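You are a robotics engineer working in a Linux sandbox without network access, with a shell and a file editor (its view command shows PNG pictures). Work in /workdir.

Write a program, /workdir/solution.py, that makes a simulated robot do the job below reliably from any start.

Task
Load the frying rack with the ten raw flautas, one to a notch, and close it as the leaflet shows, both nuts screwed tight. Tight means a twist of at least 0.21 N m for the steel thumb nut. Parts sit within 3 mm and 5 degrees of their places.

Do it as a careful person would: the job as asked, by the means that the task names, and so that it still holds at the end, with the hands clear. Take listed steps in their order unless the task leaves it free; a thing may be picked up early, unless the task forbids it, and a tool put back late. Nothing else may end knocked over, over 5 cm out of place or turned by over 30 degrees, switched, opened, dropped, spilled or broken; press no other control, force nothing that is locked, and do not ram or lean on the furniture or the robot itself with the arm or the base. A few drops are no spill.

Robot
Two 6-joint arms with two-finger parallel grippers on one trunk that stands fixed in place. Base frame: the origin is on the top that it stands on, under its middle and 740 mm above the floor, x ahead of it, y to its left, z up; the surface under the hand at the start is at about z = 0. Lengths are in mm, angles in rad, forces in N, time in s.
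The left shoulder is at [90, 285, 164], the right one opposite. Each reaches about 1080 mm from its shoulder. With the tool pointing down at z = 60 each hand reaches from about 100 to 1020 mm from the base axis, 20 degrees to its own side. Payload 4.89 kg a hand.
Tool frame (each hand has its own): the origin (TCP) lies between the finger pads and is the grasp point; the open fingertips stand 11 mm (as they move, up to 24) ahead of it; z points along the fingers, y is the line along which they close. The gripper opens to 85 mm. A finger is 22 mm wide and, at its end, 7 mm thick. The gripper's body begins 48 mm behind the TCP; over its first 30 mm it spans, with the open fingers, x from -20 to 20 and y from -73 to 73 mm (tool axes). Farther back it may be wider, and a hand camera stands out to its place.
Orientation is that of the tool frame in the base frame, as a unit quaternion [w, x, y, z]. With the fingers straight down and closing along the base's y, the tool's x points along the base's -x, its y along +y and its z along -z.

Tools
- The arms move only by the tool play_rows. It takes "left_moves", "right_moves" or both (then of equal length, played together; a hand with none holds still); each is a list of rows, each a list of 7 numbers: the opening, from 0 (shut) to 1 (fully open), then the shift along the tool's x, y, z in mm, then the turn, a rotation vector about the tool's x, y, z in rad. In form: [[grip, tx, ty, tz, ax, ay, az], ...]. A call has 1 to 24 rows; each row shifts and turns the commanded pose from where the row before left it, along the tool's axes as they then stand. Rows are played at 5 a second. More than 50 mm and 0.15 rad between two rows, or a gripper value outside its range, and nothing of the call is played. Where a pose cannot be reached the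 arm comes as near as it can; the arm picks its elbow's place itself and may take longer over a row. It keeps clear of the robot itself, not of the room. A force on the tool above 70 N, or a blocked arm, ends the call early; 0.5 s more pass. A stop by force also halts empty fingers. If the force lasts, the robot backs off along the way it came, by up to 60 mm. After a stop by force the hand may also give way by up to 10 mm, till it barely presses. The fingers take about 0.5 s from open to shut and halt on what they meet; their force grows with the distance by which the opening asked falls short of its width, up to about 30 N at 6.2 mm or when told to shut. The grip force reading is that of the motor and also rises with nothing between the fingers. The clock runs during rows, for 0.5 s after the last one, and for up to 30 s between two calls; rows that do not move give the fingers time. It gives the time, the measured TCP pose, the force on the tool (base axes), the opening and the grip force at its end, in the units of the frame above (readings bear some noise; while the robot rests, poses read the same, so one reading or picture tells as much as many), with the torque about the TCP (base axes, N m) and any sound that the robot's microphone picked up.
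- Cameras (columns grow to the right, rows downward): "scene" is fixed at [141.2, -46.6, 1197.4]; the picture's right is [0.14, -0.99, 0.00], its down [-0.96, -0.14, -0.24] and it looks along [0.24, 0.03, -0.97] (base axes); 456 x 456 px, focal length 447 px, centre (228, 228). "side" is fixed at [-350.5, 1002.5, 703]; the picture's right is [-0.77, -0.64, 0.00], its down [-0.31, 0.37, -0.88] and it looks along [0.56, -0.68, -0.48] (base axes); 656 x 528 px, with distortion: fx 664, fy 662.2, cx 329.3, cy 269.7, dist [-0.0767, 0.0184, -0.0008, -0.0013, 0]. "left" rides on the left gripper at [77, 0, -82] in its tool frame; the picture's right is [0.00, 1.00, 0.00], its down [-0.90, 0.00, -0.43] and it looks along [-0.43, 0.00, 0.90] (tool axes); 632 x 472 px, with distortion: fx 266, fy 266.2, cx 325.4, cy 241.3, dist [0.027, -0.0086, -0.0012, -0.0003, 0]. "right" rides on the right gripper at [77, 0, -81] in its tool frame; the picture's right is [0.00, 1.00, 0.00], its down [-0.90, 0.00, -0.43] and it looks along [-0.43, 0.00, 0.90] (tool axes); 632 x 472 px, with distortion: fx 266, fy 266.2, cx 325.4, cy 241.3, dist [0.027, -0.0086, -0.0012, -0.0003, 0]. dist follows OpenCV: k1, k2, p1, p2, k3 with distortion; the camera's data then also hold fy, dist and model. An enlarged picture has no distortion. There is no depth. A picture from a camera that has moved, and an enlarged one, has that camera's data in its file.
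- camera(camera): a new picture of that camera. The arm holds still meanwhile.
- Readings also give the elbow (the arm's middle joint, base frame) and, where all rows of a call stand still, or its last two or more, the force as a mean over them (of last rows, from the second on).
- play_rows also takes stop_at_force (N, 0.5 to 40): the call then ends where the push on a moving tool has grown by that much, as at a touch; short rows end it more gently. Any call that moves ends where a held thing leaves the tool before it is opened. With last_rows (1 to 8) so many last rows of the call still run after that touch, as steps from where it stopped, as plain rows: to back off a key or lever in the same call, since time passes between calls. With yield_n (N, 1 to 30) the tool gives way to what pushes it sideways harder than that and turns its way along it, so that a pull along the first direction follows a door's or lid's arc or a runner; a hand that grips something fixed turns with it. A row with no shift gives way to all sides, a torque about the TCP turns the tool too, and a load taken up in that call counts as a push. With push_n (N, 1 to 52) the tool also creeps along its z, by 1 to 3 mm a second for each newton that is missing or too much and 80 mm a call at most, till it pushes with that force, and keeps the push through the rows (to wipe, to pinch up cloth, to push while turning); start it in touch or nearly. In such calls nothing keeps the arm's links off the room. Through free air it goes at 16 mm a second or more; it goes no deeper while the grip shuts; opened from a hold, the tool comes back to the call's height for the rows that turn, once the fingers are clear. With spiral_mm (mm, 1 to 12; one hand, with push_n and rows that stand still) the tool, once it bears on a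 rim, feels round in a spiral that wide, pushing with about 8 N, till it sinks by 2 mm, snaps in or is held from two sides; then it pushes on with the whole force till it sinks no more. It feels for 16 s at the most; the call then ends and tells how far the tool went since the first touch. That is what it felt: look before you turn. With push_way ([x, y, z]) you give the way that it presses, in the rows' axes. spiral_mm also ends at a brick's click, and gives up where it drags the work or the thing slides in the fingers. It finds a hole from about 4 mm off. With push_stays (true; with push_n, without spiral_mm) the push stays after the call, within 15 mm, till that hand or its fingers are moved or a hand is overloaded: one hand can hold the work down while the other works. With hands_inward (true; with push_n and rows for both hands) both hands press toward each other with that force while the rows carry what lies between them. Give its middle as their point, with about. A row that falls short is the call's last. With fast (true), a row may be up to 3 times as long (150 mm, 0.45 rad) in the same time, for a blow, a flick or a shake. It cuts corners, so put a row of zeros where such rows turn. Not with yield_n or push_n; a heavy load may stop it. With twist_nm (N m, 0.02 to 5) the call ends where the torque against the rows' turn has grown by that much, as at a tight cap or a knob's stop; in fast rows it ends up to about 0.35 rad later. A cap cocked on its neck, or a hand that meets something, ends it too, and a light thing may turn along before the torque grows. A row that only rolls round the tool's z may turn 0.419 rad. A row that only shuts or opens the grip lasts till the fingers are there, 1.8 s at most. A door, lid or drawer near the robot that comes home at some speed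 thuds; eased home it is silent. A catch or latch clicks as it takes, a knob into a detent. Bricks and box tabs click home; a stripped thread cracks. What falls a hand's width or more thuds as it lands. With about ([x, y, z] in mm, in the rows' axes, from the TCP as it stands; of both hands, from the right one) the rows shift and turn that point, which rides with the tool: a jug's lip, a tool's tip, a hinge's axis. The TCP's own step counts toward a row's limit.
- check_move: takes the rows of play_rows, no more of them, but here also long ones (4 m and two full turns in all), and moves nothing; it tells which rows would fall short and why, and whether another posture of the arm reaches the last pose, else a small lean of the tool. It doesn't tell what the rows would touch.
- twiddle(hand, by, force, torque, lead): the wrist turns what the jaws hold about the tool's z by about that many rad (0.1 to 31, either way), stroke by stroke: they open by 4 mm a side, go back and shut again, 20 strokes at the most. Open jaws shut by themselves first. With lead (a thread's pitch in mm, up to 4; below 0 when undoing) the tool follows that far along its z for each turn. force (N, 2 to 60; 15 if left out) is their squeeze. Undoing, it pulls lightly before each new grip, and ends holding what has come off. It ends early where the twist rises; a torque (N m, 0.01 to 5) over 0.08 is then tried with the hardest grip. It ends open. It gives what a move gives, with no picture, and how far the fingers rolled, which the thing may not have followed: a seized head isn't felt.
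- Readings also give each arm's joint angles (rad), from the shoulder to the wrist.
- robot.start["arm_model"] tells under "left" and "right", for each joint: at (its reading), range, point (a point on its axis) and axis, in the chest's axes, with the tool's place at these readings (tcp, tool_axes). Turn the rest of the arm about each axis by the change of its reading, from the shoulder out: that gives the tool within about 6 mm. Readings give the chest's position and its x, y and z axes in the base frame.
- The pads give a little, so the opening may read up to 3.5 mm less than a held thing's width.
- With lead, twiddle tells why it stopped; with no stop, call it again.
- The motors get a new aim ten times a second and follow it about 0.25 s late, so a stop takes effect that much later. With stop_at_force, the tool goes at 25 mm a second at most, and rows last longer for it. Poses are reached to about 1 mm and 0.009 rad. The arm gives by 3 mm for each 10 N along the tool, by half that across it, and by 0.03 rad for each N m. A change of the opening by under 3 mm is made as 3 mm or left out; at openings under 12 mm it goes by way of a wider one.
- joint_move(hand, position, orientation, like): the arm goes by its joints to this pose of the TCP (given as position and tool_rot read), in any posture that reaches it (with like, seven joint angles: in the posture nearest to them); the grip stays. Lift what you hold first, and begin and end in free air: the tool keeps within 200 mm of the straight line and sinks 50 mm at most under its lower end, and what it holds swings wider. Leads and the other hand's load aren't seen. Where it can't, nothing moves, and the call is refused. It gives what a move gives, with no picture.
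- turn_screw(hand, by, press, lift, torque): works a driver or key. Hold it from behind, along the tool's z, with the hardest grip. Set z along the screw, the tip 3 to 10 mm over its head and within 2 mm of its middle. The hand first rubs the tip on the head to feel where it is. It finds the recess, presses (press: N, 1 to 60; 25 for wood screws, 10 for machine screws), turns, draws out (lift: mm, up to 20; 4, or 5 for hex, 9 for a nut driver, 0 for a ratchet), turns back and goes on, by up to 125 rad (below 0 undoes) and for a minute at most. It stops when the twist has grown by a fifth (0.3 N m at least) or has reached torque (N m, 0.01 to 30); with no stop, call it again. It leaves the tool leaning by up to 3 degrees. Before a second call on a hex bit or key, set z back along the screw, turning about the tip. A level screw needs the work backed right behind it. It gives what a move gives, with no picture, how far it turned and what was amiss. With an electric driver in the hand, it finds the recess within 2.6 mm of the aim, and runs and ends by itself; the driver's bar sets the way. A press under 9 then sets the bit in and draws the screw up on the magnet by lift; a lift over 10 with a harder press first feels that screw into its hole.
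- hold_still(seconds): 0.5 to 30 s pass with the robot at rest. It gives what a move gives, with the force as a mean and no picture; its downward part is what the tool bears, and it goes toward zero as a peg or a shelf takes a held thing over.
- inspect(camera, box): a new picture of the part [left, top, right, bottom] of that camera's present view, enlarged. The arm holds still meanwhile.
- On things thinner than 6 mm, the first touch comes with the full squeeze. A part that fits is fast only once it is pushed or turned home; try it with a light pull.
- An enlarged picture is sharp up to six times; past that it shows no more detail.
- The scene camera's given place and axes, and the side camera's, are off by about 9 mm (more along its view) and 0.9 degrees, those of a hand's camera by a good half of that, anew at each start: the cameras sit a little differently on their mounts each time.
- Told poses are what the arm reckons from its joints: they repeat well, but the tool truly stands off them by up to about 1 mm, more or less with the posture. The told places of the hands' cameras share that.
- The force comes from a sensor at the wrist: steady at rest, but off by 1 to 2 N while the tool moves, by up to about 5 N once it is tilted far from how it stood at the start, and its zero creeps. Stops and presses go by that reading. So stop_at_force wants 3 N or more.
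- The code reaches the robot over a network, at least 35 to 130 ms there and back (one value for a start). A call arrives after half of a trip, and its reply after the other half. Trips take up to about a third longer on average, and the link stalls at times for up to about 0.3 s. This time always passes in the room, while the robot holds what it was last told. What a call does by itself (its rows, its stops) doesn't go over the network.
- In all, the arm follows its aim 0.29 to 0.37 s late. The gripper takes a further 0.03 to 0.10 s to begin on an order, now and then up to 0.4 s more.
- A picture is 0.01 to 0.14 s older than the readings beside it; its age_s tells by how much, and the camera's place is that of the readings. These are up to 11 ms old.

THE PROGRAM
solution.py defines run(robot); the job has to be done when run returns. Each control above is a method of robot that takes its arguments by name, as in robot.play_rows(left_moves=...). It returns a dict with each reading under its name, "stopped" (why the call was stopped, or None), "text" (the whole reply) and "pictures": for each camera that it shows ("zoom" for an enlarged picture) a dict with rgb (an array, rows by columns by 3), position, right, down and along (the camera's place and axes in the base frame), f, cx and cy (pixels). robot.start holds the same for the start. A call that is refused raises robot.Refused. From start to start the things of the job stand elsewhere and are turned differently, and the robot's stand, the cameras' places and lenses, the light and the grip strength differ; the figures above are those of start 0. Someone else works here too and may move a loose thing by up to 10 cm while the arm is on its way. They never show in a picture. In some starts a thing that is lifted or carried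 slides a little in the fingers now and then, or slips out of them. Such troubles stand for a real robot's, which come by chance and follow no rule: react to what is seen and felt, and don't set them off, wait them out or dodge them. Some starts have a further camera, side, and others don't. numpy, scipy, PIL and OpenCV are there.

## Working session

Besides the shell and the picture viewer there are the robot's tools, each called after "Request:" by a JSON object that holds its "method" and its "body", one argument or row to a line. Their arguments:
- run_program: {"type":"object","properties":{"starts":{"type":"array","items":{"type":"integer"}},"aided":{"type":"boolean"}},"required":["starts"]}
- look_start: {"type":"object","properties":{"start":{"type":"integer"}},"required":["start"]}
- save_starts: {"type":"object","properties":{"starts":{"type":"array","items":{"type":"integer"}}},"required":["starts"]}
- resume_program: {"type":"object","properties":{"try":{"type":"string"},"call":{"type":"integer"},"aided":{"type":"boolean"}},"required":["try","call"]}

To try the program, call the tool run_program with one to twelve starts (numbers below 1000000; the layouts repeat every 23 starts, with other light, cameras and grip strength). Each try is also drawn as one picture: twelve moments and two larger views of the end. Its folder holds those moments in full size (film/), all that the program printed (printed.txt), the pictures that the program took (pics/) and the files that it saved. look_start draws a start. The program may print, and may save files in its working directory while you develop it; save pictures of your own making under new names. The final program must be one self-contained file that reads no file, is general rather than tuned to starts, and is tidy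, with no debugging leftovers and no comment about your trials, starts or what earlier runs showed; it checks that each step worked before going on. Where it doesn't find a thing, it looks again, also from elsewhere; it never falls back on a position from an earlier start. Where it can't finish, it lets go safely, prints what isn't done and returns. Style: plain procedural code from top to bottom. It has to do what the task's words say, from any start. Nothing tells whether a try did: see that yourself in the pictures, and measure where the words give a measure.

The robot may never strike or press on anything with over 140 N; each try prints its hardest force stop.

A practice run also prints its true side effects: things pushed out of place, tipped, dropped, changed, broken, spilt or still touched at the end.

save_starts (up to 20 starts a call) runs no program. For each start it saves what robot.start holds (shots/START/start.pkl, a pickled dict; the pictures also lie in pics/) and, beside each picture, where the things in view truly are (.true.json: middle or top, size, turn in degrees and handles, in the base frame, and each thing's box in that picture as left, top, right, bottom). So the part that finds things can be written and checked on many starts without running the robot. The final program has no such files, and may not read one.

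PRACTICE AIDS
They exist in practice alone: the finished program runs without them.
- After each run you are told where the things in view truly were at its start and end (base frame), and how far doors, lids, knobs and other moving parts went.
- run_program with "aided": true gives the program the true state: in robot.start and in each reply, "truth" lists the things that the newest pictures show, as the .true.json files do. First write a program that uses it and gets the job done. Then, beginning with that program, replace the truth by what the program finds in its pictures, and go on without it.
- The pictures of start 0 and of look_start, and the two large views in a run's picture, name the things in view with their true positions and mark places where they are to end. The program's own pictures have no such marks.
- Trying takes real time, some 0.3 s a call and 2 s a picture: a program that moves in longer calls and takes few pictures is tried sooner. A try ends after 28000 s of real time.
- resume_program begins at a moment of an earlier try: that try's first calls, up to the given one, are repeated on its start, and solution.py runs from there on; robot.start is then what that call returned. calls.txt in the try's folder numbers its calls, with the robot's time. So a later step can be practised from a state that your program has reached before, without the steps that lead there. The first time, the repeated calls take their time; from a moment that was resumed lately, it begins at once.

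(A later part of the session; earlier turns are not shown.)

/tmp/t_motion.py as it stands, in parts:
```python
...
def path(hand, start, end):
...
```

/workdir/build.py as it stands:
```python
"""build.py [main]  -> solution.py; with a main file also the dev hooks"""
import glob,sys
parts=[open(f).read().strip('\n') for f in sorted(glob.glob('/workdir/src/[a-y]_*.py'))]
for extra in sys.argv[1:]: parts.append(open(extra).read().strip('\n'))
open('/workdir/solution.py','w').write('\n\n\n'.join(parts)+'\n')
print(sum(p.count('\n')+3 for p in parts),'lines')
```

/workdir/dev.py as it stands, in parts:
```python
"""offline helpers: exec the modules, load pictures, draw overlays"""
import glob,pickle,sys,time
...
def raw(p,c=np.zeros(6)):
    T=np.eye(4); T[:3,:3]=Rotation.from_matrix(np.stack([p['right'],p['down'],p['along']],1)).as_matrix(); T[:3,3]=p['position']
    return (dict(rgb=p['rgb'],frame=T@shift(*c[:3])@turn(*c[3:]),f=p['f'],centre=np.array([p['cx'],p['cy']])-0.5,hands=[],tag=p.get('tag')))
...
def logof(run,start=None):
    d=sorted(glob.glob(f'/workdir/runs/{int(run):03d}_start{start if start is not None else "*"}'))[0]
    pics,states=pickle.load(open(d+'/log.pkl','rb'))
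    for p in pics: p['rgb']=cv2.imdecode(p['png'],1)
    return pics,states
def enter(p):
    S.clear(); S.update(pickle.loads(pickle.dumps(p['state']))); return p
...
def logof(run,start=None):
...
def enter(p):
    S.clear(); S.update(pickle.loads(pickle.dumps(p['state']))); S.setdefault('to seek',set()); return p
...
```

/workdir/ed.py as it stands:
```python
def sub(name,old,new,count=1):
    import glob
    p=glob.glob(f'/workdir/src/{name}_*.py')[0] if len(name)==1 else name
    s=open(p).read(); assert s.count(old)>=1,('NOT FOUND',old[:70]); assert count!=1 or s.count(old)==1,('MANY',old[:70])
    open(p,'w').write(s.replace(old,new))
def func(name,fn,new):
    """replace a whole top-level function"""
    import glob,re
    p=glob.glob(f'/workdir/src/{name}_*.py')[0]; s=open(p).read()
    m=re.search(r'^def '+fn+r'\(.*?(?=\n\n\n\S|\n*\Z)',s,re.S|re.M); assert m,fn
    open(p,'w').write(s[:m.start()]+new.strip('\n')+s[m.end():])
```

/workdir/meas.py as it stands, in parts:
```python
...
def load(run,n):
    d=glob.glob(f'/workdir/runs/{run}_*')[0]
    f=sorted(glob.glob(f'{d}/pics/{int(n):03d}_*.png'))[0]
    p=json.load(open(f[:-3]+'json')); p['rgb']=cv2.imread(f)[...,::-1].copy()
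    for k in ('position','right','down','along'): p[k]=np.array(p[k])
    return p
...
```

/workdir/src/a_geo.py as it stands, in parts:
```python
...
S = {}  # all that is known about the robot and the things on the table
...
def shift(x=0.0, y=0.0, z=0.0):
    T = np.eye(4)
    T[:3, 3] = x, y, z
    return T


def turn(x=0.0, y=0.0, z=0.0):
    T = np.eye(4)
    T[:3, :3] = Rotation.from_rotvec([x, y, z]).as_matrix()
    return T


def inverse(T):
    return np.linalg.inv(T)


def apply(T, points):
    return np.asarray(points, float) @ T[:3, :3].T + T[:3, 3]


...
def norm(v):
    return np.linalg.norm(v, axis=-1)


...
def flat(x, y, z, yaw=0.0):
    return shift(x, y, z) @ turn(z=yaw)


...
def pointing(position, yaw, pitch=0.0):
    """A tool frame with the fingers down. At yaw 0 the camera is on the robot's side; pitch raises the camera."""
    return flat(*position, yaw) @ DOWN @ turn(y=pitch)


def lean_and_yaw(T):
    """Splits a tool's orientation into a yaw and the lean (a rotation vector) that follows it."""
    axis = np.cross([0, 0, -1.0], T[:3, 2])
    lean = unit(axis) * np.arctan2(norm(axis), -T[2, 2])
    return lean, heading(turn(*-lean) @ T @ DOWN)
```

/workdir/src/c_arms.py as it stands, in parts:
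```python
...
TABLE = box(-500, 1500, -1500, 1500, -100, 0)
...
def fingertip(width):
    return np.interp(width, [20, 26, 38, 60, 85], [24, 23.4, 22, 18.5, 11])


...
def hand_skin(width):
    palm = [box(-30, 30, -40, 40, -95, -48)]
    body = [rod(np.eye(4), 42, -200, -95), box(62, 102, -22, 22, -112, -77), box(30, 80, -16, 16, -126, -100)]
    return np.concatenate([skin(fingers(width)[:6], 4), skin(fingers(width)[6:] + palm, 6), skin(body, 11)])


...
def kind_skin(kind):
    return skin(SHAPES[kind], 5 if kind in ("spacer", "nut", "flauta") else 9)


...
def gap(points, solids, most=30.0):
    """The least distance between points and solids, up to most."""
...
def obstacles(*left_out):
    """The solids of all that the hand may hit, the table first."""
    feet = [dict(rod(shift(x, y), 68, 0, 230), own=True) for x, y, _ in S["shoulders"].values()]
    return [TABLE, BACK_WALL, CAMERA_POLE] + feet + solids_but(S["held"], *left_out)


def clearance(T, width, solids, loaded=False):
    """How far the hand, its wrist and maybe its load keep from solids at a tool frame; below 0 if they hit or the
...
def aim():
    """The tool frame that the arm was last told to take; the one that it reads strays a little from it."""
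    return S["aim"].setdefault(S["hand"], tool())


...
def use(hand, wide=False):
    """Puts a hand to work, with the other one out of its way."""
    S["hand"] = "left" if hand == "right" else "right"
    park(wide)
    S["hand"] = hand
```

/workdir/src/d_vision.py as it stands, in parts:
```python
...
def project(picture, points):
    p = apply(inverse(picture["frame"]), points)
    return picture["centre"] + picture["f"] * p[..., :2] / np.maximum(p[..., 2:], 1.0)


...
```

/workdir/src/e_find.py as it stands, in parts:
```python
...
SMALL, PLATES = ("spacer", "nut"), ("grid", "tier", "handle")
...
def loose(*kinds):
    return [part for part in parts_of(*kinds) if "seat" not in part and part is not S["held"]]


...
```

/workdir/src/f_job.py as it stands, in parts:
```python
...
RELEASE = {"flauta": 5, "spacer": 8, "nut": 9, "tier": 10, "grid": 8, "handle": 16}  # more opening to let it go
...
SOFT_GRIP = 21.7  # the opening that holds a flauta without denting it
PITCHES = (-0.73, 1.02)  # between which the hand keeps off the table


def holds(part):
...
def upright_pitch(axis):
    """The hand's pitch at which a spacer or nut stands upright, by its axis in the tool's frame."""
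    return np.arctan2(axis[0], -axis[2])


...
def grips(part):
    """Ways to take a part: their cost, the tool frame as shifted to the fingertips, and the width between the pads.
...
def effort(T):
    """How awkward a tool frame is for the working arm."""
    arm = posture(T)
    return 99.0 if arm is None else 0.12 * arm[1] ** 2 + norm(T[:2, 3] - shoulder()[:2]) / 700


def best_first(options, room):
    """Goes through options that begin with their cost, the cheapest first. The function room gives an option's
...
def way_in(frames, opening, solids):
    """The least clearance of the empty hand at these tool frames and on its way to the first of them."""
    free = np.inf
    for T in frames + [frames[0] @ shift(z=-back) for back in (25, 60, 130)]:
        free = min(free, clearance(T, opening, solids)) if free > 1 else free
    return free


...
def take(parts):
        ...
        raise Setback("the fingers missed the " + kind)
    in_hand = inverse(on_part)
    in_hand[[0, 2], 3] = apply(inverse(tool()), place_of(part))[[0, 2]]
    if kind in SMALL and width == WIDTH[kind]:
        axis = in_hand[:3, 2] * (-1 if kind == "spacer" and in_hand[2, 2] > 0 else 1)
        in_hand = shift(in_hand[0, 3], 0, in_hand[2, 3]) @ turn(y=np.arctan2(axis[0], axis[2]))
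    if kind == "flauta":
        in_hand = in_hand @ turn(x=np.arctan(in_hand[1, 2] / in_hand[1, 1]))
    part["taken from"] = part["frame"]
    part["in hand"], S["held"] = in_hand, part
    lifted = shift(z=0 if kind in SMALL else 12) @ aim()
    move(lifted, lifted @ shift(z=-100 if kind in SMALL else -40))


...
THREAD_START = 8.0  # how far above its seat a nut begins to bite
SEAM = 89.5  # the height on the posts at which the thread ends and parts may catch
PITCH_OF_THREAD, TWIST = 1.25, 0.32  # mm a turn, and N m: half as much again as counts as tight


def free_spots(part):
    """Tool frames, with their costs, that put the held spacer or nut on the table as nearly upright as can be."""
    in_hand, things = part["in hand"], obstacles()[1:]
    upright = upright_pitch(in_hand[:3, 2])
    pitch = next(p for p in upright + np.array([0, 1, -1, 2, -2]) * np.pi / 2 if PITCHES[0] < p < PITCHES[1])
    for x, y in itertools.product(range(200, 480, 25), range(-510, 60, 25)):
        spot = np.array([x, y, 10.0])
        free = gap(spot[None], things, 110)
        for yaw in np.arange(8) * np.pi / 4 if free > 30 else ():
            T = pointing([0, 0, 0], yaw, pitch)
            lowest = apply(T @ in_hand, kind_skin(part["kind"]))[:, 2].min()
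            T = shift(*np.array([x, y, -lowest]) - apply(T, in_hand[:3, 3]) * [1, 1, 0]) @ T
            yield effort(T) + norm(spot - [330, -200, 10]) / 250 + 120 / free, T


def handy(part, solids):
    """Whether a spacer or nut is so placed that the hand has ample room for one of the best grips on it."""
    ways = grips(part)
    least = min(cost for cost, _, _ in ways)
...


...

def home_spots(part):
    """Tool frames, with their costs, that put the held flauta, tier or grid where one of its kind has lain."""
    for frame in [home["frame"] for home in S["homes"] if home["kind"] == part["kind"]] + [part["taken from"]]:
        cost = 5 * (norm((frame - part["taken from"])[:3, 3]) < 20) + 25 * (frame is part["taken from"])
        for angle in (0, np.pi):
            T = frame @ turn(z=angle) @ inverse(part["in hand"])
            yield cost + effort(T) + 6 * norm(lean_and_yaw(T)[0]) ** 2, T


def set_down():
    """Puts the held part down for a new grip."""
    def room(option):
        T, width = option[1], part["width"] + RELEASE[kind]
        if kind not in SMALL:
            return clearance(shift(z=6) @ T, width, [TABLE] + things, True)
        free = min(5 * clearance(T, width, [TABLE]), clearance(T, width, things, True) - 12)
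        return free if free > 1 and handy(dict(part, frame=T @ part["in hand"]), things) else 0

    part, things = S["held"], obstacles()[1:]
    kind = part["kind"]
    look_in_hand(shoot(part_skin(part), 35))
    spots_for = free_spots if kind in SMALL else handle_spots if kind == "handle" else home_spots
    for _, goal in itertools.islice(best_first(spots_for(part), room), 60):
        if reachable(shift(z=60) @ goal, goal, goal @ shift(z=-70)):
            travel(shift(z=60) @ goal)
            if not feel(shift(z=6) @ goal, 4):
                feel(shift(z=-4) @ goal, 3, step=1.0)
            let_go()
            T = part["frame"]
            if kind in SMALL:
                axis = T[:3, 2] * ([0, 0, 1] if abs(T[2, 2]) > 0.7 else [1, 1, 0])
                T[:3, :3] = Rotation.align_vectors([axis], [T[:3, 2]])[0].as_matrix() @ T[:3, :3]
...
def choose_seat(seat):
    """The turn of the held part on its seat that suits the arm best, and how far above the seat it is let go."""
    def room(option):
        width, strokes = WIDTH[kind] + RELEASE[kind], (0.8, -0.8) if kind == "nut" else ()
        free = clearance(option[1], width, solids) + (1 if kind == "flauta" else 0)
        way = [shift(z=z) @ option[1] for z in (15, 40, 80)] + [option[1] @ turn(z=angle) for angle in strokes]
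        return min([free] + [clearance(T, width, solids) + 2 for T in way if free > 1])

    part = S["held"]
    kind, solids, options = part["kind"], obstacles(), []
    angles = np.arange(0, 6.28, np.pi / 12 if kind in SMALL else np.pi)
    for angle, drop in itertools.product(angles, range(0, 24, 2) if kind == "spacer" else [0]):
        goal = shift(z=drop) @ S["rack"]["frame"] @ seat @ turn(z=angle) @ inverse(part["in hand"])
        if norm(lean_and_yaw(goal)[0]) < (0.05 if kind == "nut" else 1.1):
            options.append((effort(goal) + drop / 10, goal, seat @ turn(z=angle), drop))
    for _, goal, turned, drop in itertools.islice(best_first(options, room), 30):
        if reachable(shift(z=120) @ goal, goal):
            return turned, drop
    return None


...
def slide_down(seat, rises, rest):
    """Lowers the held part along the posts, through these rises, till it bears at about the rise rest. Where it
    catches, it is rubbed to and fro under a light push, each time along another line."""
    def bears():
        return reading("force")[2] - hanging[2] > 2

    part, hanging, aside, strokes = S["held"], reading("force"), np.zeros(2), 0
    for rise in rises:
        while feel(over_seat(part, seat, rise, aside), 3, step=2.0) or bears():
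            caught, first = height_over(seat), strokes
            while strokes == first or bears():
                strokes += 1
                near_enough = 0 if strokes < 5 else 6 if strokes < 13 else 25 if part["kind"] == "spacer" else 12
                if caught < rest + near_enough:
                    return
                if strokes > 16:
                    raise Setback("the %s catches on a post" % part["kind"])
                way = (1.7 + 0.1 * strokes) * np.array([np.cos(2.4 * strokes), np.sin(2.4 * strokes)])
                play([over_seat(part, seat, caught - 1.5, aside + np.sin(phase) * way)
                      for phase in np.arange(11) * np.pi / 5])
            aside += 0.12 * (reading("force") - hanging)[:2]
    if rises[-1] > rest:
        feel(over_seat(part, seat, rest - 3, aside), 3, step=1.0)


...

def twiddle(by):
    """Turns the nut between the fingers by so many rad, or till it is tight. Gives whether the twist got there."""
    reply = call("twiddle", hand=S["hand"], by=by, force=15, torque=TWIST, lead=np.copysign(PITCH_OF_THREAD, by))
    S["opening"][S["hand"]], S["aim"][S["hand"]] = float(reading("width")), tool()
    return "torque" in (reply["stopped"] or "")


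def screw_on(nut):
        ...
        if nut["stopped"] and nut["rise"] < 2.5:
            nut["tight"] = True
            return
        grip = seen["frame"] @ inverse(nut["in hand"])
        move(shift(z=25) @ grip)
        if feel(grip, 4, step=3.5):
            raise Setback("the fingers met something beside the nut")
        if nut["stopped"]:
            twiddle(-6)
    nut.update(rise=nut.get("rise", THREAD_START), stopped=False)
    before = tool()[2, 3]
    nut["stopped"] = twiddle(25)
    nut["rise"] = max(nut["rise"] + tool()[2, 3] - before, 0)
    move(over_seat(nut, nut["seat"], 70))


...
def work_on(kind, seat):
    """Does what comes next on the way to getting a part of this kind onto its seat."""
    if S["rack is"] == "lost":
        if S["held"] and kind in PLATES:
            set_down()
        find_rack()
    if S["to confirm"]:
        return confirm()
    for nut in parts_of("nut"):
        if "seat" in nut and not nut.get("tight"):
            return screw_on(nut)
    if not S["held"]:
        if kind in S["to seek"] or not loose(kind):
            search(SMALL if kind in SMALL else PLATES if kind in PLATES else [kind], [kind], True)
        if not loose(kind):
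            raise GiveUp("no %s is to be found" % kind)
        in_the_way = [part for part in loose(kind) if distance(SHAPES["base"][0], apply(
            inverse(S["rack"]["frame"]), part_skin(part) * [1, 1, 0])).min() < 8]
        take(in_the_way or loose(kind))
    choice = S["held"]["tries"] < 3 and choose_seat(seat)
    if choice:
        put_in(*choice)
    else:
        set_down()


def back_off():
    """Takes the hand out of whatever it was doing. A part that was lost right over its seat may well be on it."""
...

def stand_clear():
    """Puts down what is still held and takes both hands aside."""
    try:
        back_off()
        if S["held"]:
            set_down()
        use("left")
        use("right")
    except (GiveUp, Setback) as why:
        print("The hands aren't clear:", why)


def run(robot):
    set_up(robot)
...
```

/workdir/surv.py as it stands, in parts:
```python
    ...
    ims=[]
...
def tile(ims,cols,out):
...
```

View /workdir/v/s.png

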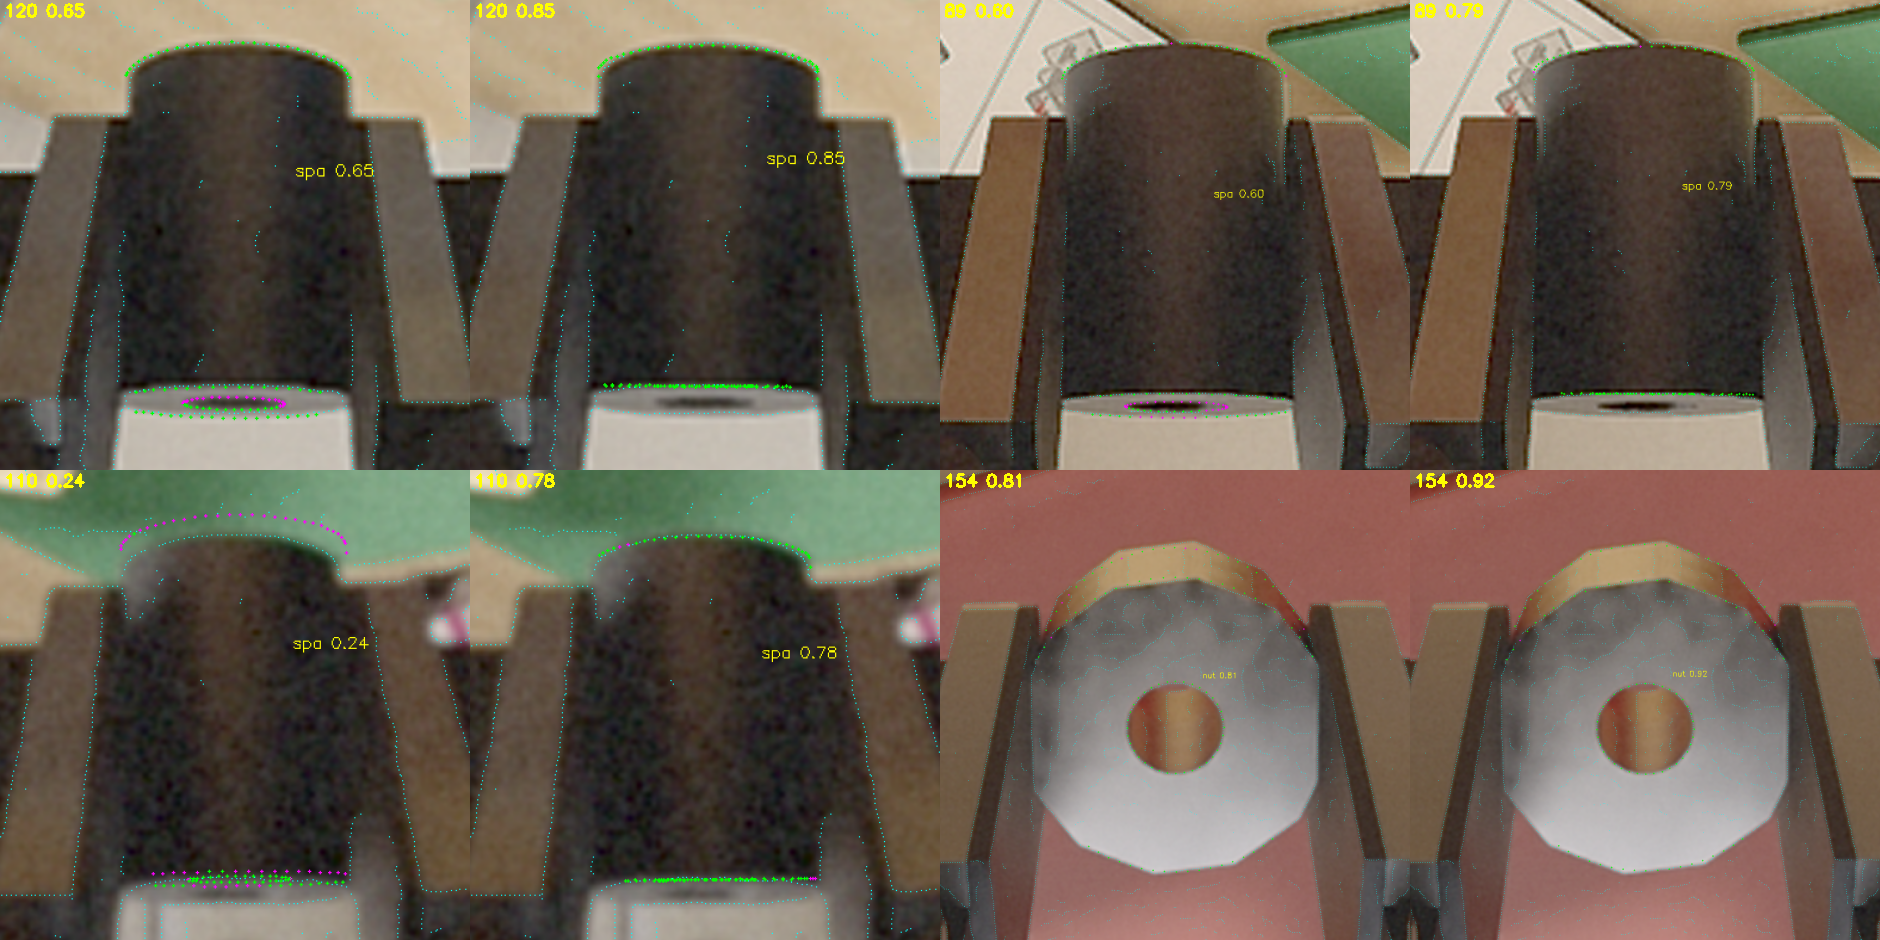

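```bash
cd /workdir && grep -h "twiddle {" runs/*/log.txt | sed -E "s/.*'torque': ([0-9.]+).*\{'stopped': (None|'[^']*'|\"[^\"]*\").*/\1 \2/" | sort | uniq -c; cp src_old7/f_job.py src/f_job.py; python3 - <<'E'
import sys; sys.path.insert(0,'/workdir')
from ed import *
sub('f','''PITCHES = (-0.73, 1.02)  # between which the hand keeps off the table
''','''PITCHES = (-0.73, 1.02)  # between which the hand keeps off the table
FITTING = {"spacer": (-0.4, 1.1), "nut": (-0.05, 0.05)}  # pitches at which the hand can put these on a post
''')
func('f','detour','''
def fits_as_held(kind, axis):
    """Whether a part that is held with this axis can go straight into the rack. The wrist has to turn a nut, and a
    spacer can't be aimed well if the camera sees it from the side."""
    return kind not in SMALL or FITTING[kind][0] < upright_pitch(axis) < FITTING[kind][1]


def detour(kind, axis):
    """The cost of the leaning and the new grips that follow once a spacer or nut is held with this axis."""
    axis = -axis if kind == "spacer" and axis[2] > 0 else axis
    pitch = upright_pitch(axis)
    if PITCHES[0] < pitch < PITCHES[1]:
        return 0 if abs(pitch) < 0.03 else abs(pitch) + (1 if fits_as_held(kind, axis) else 2)
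    return 5 if PITCHES[0] - np.pi / 2 < pitch < PITCHES[1] + np.pi / 2 else 12
''')
sub('f','''        if norm(lean_and_yaw(goal)[0]) < (0.05 if kind == "nut" else 1.1):
''','''        if norm(lean_and_yaw(goal)[0]) < (0.05 if kind == "nut" else 1.1):
''')
sub('f','''    choice = S["held"]["tries"] < 3 and choose_seat(seat)
''','''    choice = S["held"]["tries"] < 3 and fits_as_held(kind, S["held"]["in hand"][:3, 2]) and choose_seat(seat)
''')
func('f','free_spots','''
def free_spots(part):
    """Tool frames, with their costs, that put the held spacer or nut on the table as nearly upright as can be."""
    in_hand, things = part["in hand"], obstacles()[1:]
    pitches = upright_pitch(in_hand[:3, 2]) + np.array([0, 1, -1, 2, -2]) * np.pi / 2
    T = pointing([0, 0, 0], 0, np.clip(next(p for p in pitches if PITCHES[0] - 0.15 < p < PITCHES[1] + 0.15), *PITCHES))
    lowest = min(apply(T @ in_hand, kind_skin(part["kind"]))[:, 2].min(),
                 apply(T, hand_skin(part["width"]))[:, 2].min() - 0.5)
    T = shift(*-apply(T, in_hand[:3, 3])[:2], -lowest) @ T
    for x, y in itertools.product(range(200, 480, 25), range(-510, 60, 25)):
        free = gap(np.array([[x, y, 10.0]]), things, 110)
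        for yaw in np.arange(8) * np.pi / 4 if free > 30 else ():
            goal = flat(x, y, 0, yaw) @ T
            yield effort(goal) + np.hypot(x - 330, y + 200) / 250 + 120 / free, goal
''')
func('f','home_spots','''
def home_spots(part):
    """Tool frames, with their costs, that put the held flauta, tier or grid where one of its kind has lain."""
    for frame in [home["frame"] for home in S["homes"] if home["kind"] == part["kind"]]:
        cost = 5 * (norm(frame[:3, 3] - apply(part["taken at"], part["in hand"][:3, 3])) < 20)
        for angle in (0, np.pi):
            T = frame @ turn(z=angle) @ inverse(part["in hand"])
            yield cost + effort(T) + 6 * norm(lean_and_yaw(T)[0]) ** 2, T
''')
sub('f','''    part["taken from"] = part["frame"]
    part["in hand"], S["held"] = in_hand, part
''','''    part["taken at"], part["in hand"], S["held"] = aim(), in_hand, part
''')
sub('f','''    """Puts the held part down for a new grip."""''','''    """Puts the held part down for a new grip; if no spot suits, back where it was taken."""''')
sub('f','''    for _, goal in itertools.islice(best_first(spots_for(part), room), 60):
''','''    for _, goal in itertools.chain(itertools.islice(best_first(spots_for(part), room), 60), [(0, part["taken at"])]):
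''')
sub('f','25 if part["kind"] == "spacer" else 12','40 if part["kind"] == "spacer" else 12')
sub('f','''PITCH_OF_THREAD, TWIST = 1.25, 0.32  # mm a turn, and N m: half as much again as counts as tight
''','''PITCH_OF_THREAD = 1.25  # mm a turn
TWIST, LEAST_TWIST = 0.32, 0.26  # N m; the second will do if the pads don't hold for the first
''')
sub('f','''def twiddle(by):''','''def twiddle(by, twist):''')
sub('f','torque=TWIST, lead','torque=twist, lead')
sub('f','twiddle(-6)','twiddle(-6, TWIST)')
sub('f','''    nut.update(rise=nut.get("rise", THREAD_START), stopped=False)
''','''    nut.update(rise=nut.get("rise", THREAD_START), stopped=False, rounds=nut.get("rounds", 0) + 1)
''')
sub('f','''twiddle(25)''','''twiddle(25, TWIST if nut["rounds"] < 6 else LEAST_TWIST)''')
func('f','stand_clear','''
def stand_clear():
    """Puts down what is still held and takes both hands aside."""
    for _ in range(3):
        try:
            back_off()
            if S["held"]:
                set_down()
            use("left")
            return use("right")
        except (GiveUp, Setback) as why:
            print("The hands aren't clear yet:", why)
''')
E
diff src_old7/f_job.py src/f_job.py | head -150; awk 'length>120' src/*.py
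```

```text
      2 0.08 'the twist at the wrist rose to the torque asked for'
      2 0.15 'the twist at the wrist rose to the torque asked for'
      4 0.21 'the twist at the wrist rose to the torque asked for'
      2 0.3 'the twist at the wrist rose to the torque asked for'
     12 0.3 None
     28 0.32 'the twist at the wrist rose to the torque asked for'
     48 0.32 None
      2 0.42 None
      2 0.6 None
      1 [602 t=947 w=359]    twiddle {'hand': 'right', 'by': 12.5, 'force': 15, 'torque': 0.3, 'lead': 1.25} t: 947.3 | left_position: [430.4, 480.4, 330.4] | left_tool_rot: [0.0, 0.002, 1.0, -0.001] | left_force: [0.0, 0.4, -1.2] | left_mean force: [-0.12, 0.25, -1.14] | left_wrist_torque: [-0.06, -0.03, -0.02] | left_width: 27.5 | left_grip_force: 0.1 | left_joint angles: [-0.527, -0.339, 0.0, 1.89, 1.55, 1.571, -0.531] | left_elbow: [-59.0, 342.9, 565.2] | right_position: [257.3, 85.6, 147.1] | right_tool_rot: [0.001, -0.654, 0.756, 0.002] | right_force: [0.4, -0.6, 0.1] | right_mean force: [1.05, -1.08, 4.29] | right_wrist_torque: [0.1, 0.04, 0.04] | right_width: 0.0 | right_grip_force: 22.6 | right_joint angles: [0.948, 0.197, 0.0, 1.885, 2.084, 1.567, -0.478] | right_elbow: [102.9, -347.9, 581.1] | chest position: [-0.0, -0.0, 16
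19a20
> FITTING = {"spacer": (-0.4, 1.1), "nut": (-0.05, 0.05)}  # pitches at which the hand can put these on a post
41a43,48
> def fits_as_held(kind, axis):
>     """Whether a part that is held with this axis can go straight into the rack. The wrist has to turn a nut, and a
>     spacer can't be aimed well if the camera sees it from the side."""
>     return kind not in SMALL or FITTING[kind][0] < upright_pitch(axis) < FITTING[kind][1]
> 
> 
44c51,52
<     pitch = wrap(upright_pitch(axis), np.pi if kind == "spacer" else 2 * np.pi)
---
>     axis = -axis if kind == "spacer" and axis[2] > 0 else axis
>     pitch = upright_pitch(axis)
46c54
<         return 0 if abs(pitch) < 0.03 else 1 + abs(pitch) + (kind == "nut")
---
>         return 0 if abs(pitch) < 0.03 else abs(pitch) + (1 if fits_as_held(kind, axis) else 2)
206,207c214
<     part["taken from"] = part["frame"]
<     part["in hand"], S["held"] = in_hand, part
---
>     part["taken at"], part["in hand"], S["held"] = aim(), in_hand, part
236c243,244
< PITCH_OF_THREAD, TWIST = 1.25, 0.32  # mm a turn, and N m: half as much again as counts as tight
---
> PITCH_OF_THREAD = 1.25  # mm a turn
> TWIST, LEAST_TWIST = 0.32, 0.26  # N m; the second will do if the pads don't hold for the first
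242,243c250,254
<     upright = upright_pitch(in_hand[:3, 2])
<     pitch = next(p for p in upright + np.array([0, 1, -1, 2, -2]) * np.pi / 2 if PITCHES[0] < p < PITCHES[1])
---
>     pitches = upright_pitch(in_hand[:3, 2]) + np.array([0, 1, -1, 2, -2]) * np.pi / 2
>     T = pointing([0, 0, 0], 0, np.clip(next(p for p in pitches if PITCHES[0] - 0.15 < p < PITCHES[1] + 0.15), *PITCHES))
>     lowest = min(apply(T @ in_hand, kind_skin(part["kind"]))[:, 2].min(),
>                  apply(T, hand_skin(part["width"]))[:, 2].min() - 0.5)
>     T = shift(*-apply(T, in_hand[:3, 3])[:2], -lowest) @ T
245,246c256
<         spot = np.array([x, y, 10.0])
<         free = gap(spot[None], things, 110)
---
>         free = gap(np.array([[x, y, 10.0]]), things, 110)
248,251c258,259
<             T = pointing([0, 0, 0], yaw, pitch)
<             lowest = apply(T @ in_hand, kind_skin(part["kind"]))[:, 2].min()
<             T = shift(*np.array([x, y, -lowest]) - apply(T, in_hand[:3, 3]) * [1, 1, 0]) @ T
<             yield effort(T) + norm(spot - [330, -200, 10]) / 250 + 120 / free, T
---
>             goal = flat(x, y, 0, yaw) @ T
>             yield effort(goal) + np.hypot(x - 330, y + 200) / 250 + 120 / free, goal
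282,283c290,291
<     for frame in [home["frame"] for home in S["homes"] if home["kind"] == part["kind"]] + [part["taken from"]]:
<         cost = 5 * (norm((frame - part["taken from"])[:3, 3]) < 20) + 25 * (frame is part["taken from"])
---
>     for frame in [home["frame"] for home in S["homes"] if home["kind"] == part["kind"]]:
>         cost = 5 * (norm(frame[:3, 3] - apply(part["taken at"], part["in hand"][:3, 3])) < 20)
290c298
<     """Puts the held part down for a new grip."""
---
>     """Puts the held part down for a new grip; if no spot suits, back where it was taken."""
302c310
<     for _, goal in itertools.islice(best_first(spots_for(part), room), 60):
---
>     for _, goal in itertools.chain(itertools.islice(best_first(spots_for(part), room), 60), [(0, part["taken at"])]):
362c370
<                 near_enough = 0 if strokes < 5 else 6 if strokes < 13 else 25 if part["kind"] == "spacer" else 12
---
>                 near_enough = 0 if strokes < 5 else 6 if strokes < 13 else 40 if part["kind"] == "spacer" else 12
448c456
< def twiddle(by):
---
> def twiddle(by, twist):
450c458
<     reply = call("twiddle", hand=S["hand"], by=by, force=15, torque=TWIST, lead=np.copysign(PITCH_OF_THREAD, by))
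---
>     reply = call("twiddle", hand=S["hand"], by=by, force=15, torque=twist, lead=np.copysign(PITCH_OF_THREAD, by))
478,479c486,487
<             twiddle(-6)
<     nut.update(rise=nut.get("rise", THREAD_START), stopped=False)
---
>             twiddle(-6, TWIST)
>     nut.update(rise=nut.get("rise", THREAD_START), stopped=False, rounds=nut.get("rounds", 0) + 1)
481c489
<     nut["stopped"] = twiddle(25)
---
>     nut["stopped"] = twiddle(25, TWIST if nut["rounds"] < 6 else LEAST_TWIST)
525c533
<     choice = S["held"]["tries"] < 3 and choose_seat(seat)
---
>     choice = S["held"]["tries"] < 3 and fits_as_held(kind, S["held"]["in hand"][:3, 2]) and choose_seat(seat)
603,610c611,619
<     try:
<         back_off()
<         if S["held"]:
<             set_down()
<         use("left")
<         use("right")
<     except (GiveUp, Setback) as why:
<         print("The hands aren't clear:", why)
---
>     for _ in range(3):
>         try:
>             back_off()
>             if S["held"]:
>                 set_down()
>             use("left")
>             return use("right")
>         except (GiveUp, Setback) as why:
>             print("The hands aren't clear yet:", why)
```

```bash
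cd /workdir && python3 - <<'E'
import sys; sys.path.insert(0,'/workdir')
from ed import *
sub('f','''< (0.05 if kind == "nut" else 1.1):''','''< FITTING.get(kind, PITCHES)[1]:''')
E
cat > /tmp/t4.py <<'E'
exec(open('/workdir/dev.py').read())
pics,_=logof(36,203)
for n in (120,121,128):
    p=enter(pics[n]); part=S['held']; things=obstacles()[1:]; kind='spacer'
    print(n,part['in hand'][:3,3],upright_pitch(part['in hand'][:3,2]),fits_as_held(kind,part['in hand'][:3,2]))
    def room(option):
        T, width = option[1], part["width"] + RELEASE[kind]
        free = min(5 * clearance(T, width, [TABLE]), clearance(T, width, things, True) - 12)
        return free if free > 1 and handy(dict(part, frame=T @ part["in hand"]), things) else 0
    t=time.time()
    for c,goal in itertools.islice(best_first(free_spots(part),room),3):
        F=goal@part['in hand']; print('  ',round(c,2),F[:3,3],F[:3,2],lean_and_yaw(goal),clearance(goal,22,[TABLE]))
    print(time.time()-t)
p=enter(pics[118]); part=[q for q in loose('spacer')][0]
for c,T,w in sorted(grips(part),key=lambda g:g[0])[:8]: print(round(c,2),lean_and_yaw(T),w,way_in([T@shift(z=-fingertip(w))],38,obstacles(part)))
E
python3 /tmp/t4.py
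```

```text
120 [-2.92  0.   21.23] -0.6707963267948963 False
   2.92 [ 325. -510.   15.] [0. 0. 1.] (array([-0.67,  0.  ,  0.  ]), np.float64(-1.5707963267948968)) 4.334526222865257
   3.38 [ 375. -510.   15.] [-0. -0.  1.] (array([ 0.47, -0.47,  0.  ]), np.float64(0.7853981633974484)) 4.334526222865257
   3.39 [ 350. -510.   15.] [-0. -0.  1.] (array([ 0.47, -0.47,  0.  ]), np.float64(0.7853981633974484)) 4.334526222865257
0.7994887828826904
121 [-5.16  0.04 26.01] -0.7928278747785692 False
   3.42 [ 375.   -510.     15.65] [0.04 0.04 1.  ] (array([ 0.52, -0.52,  0.  ]), np.float64(0.7853981633974484)) 6.515243488460968
   3.43 [ 350.   -510.     15.65] [0.04 0.04 1.  ] (array([ 0.52, -0.52,  0.  ]), np.float64(0.7853981633974484)) 6.515243488460968
   3.45 [ 400.   -510.     15.65] [0.04 0.04 1.  ] (array([ 0.52, -0.52,  0.  ]), np.float64(0.7853981633974484)) 6.515243488460968
0.7773838043212891
128 [ 1.27  0.13 19.42] -0.7946733703796776 False
   3.41 [ 375.   -510.     15.67] [0.05 0.05 1.  ] (array([ 0.52, -0.52,  0.  ]), np.float64(0.7853981633974484)) 5.9125763961772435
   3.42 [ 350.   -510.     15.67] [0.05 0.05 1.  ] (array([ 0.52, -0.52,  0.  ]), np.float64(0.7853981633974484)) 5.9125763961772435
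   3.43 [ 400.   -510.     15.67] [0.05 0.05 1.  ] (array([ 0.52, -0.52,  0.  ]), np.float64(0.7853981633974484)) 5.9125763961772435
0.8246054649353027
2.57 (array([-0.01,  0.66,  0.  ]), np.float64(-3.1218780303684244)) 22 3.5293671814037424
2.57 (array([ 0.01, -0.66,  0.  ]), np.float64(0.019714623221369226)) 22 -59.82504859169637
3.57 (array([-0.02,  0.9 ,  0.  ]), np.float64(0.019714623221369222)) 22 1.979067089815558
3.57 (array([-0.02,  1.  ,  0.  ]), np.float64(0.019714623221369222)) 22 -2.5367797654759645
3.57 (array([ 0.02, -0.9 ,  0.  ]), np.float64(-3.1218780303684244)) 22 -58.949957718605845
3.57 (array([ 0.02, -1.  ,  0.  ]), np.float64(-3.1218780303684244)) 22 -58.65102503380473
5 (array([ 0., -0.,  0.]), np.float64(0.019714623221369222)) 22 7.193768597308605
5 (array([-0.,  0.,  0.]), np.float64(-3.1218780303684244)) 22 7.193768597308612
```

```bash
cd /workdir && python3 - <<'E'
import json,glob,collections
d=collections.defaultdict(list)
for s in range(23):
    seen={}
    for f in glob.glob(f'shots/{s}/**/*.true.json',recursive=True):
        j=json.load(open(f))
        for t in (j if isinstance(j,list) else j.get('things',j.get('truth',[]))):
            seen[t['name']]=t
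    for n,t in seen.items(): d[''.join(c for c in n if not c.isdigit())].append((s,t))
for k,v in d.items():
    import numpy as np
    P=np.array([t.get('middle',t.get('top')) for _,t in v]); print(k,len(v),P.min(0),P.max(0),v[0][1].get('size'))
E
```

```text
Traceback (most recent call last):
  File "<stdin>", line 12, in <module>
TypeError: '<=' not supported between instances of 'NoneType' and 'NoneType'
```

View /workdir/runs/036_start204/film.png

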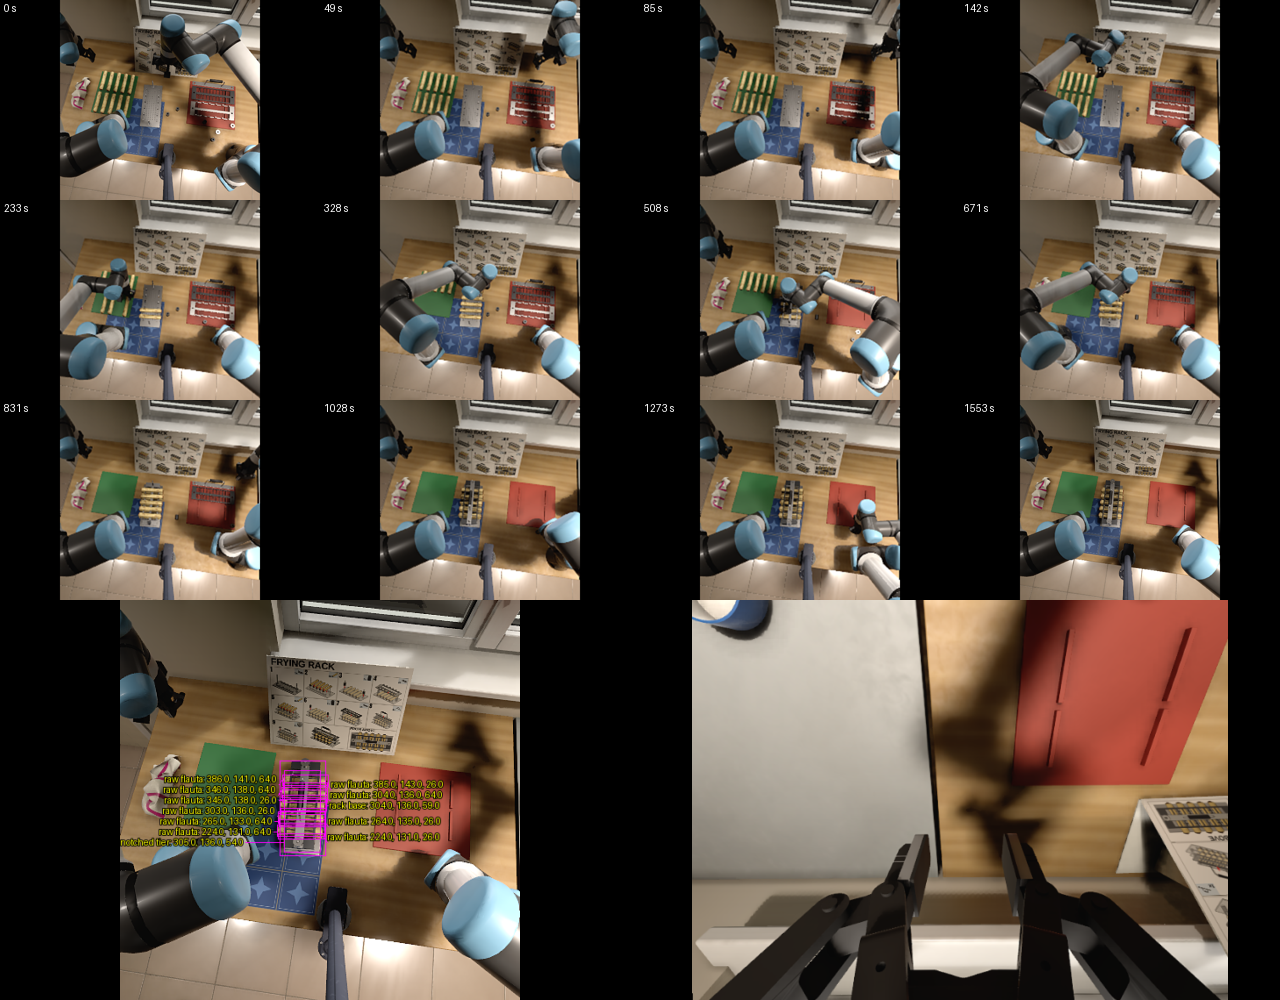

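```bash
cd /workdir && cat > /tmp/t5.py <<'E'
exec(open('/workdir/dev.py').read())
ims=[]
for s in range(23):
    st=pickle.load(open(f'shots/{s}/start.pkl','rb'))
    p=raw(st['pictures']['scene'])
    im=np.ascontiguousarray(p['rgb'][...,::-1]).copy()
    c=project(p,np.array([[200,-510,0],[475,-510,0],[475,40,0],[200,40,0.]]))
    cv2.polylines(im,[np.int32(c)],True,(0,255,0),1)
    cv2.putText(im,str(s),(190,80),0,0.6,(0,255,255),2)
    ims.append(im[60:380,140:456])
tile(ims+[ims[0]*0],6,'v/s.png')
E
python3 /tmp/t5.py
```

```text
(no output)
```

View /workdir/v/s.png

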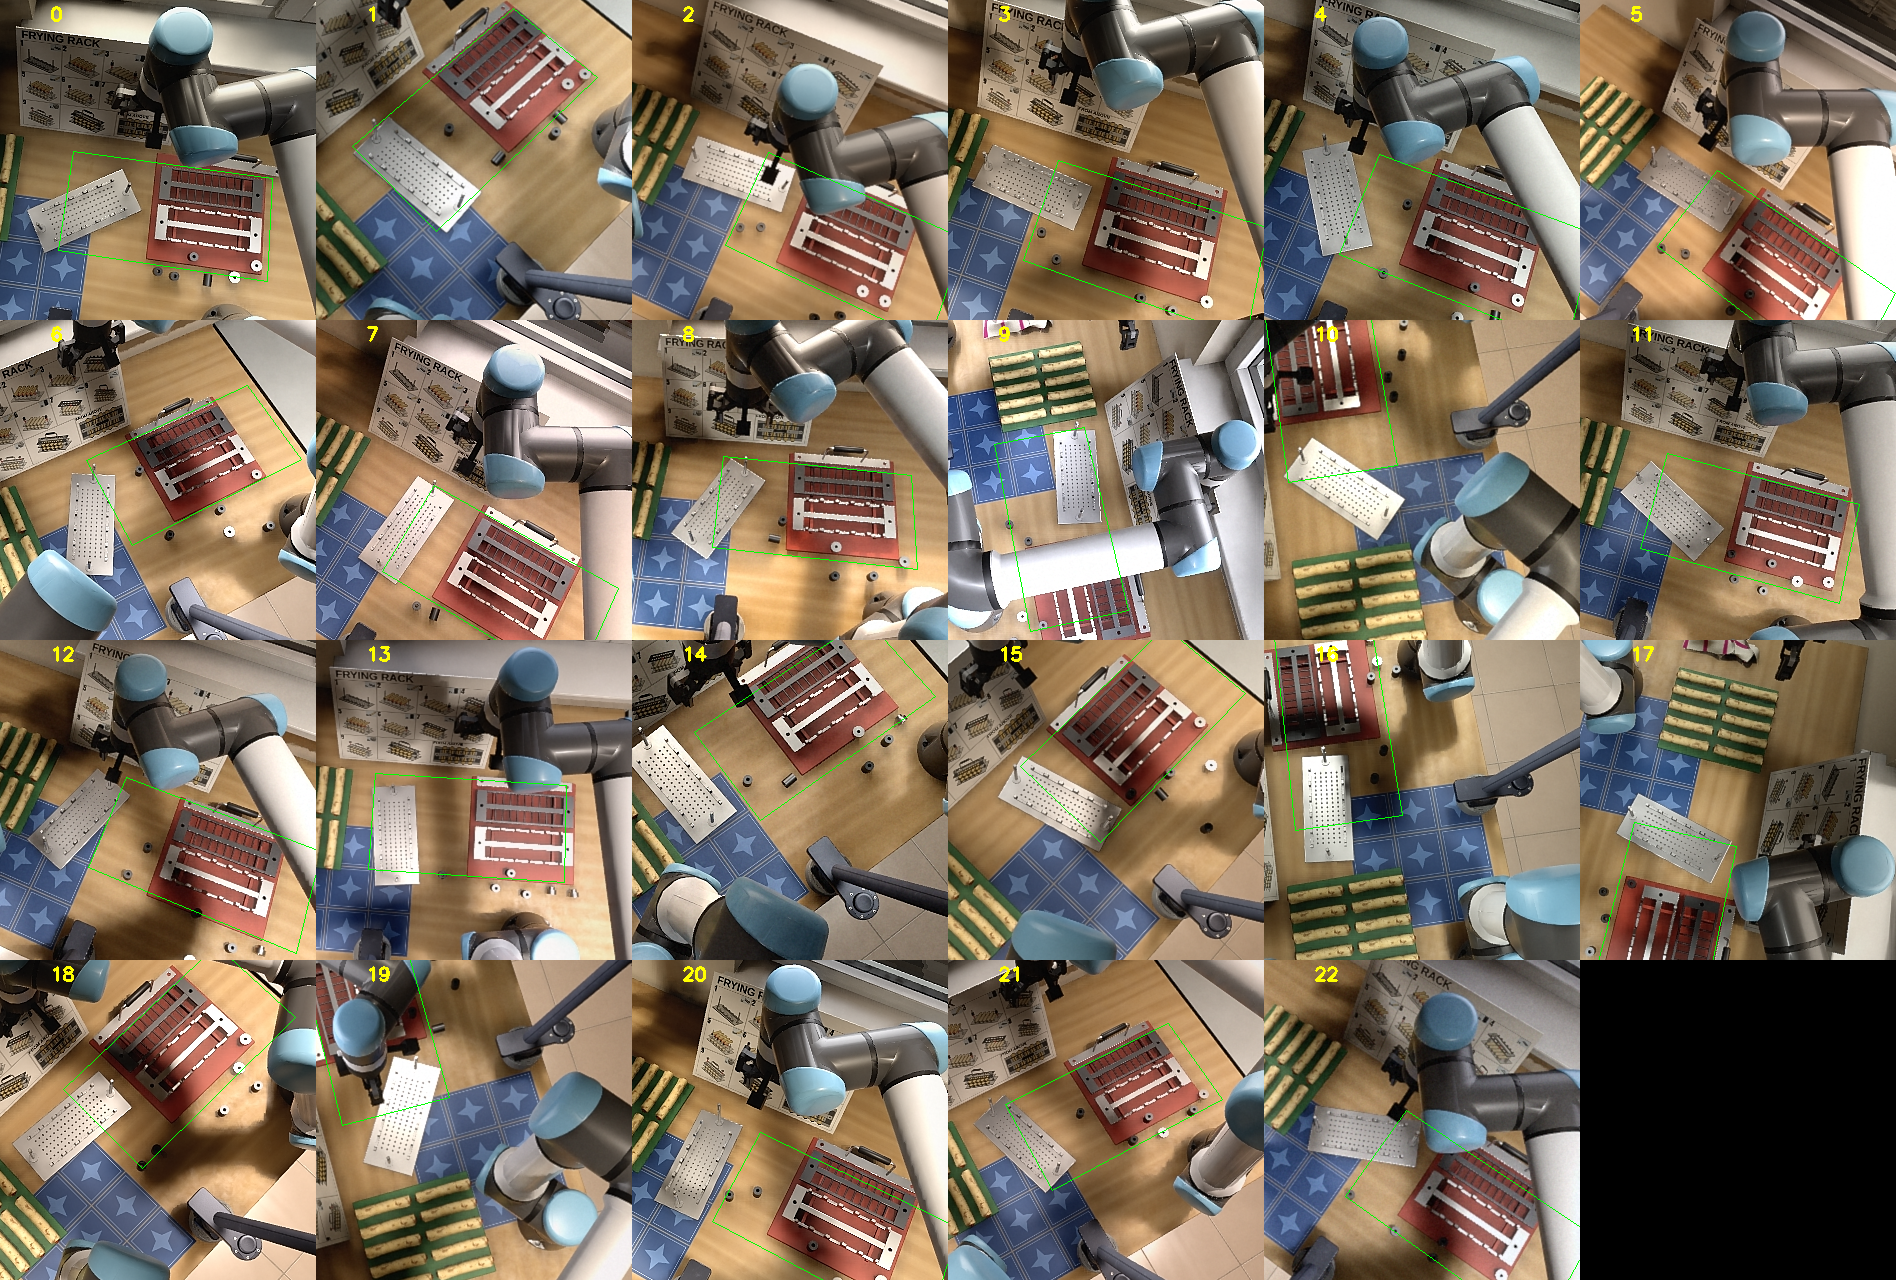

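```bash
cd /workdir && python3 - <<'E'
import sys; sys.path.insert(0,'/workdir')
from ed import *
sub('f','things, 110)','things, 80)')
E
python3 /tmp/t4.py | head -12; python3 build.py hooks.py && python3 -c "import ast;ast.parse(open('solution.py').read())"; rm -rf src_old8; cp -r src src_old8
```

```text
120 [-2.92  0.   21.23] -0.6707963267948963 False
   3.33 [ 325. -510.   15.] [0. 0. 1.] (array([-0.67,  0.  ,  0.  ]), np.float64(-1.5707963267948968)) 4.334526222865257
   3.66 [ 400. -485.   15.] [-0. -0.  1.] (array([ 0.47, -0.47,  0.  ]), np.float64(0.7853981633974484)) 4.334526222865257
   3.66 [ 375. -485.   15.] [-0. -0.  1.] (array([ 0.47, -0.47,  0.  ]), np.float64(0.7853981633974484)) 4.334526222865257
0.9959123134613037
121 [-5.16  0.04 26.01] -0.7928278747785692 False
   3.7 [ 400.   -485.     15.65] [0.04 0.04 1.  ] (array([ 0.52, -0.52,  0.  ]), np.float64(0.7853981633974484)) 6.515243488460968
   3.7 [ 375.   -485.     15.65] [0.04 0.04 1.  ] (array([ 0.52, -0.52,  0.  ]), np.float64(0.7853981633974484)) 6.515243488460968
   3.71 [ 425.   -485.     15.65] [0.04 0.04 1.  ] (array([ 0.52, -0.52,  0.  ]), np.float64(0.7853981633974484)) 6.515243488460968
1.0338411331176758
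128 [ 1.27  0.13 19.42] -0.7946733703796776 False
   3.69 [ 400.   -485.     15.67] [0.05 0.05 1.  ] (array([ 0.52, -0.52,  0.  ]), np.float64(0.7853981633974484)) 5.9125763961772435
1892 lines
```

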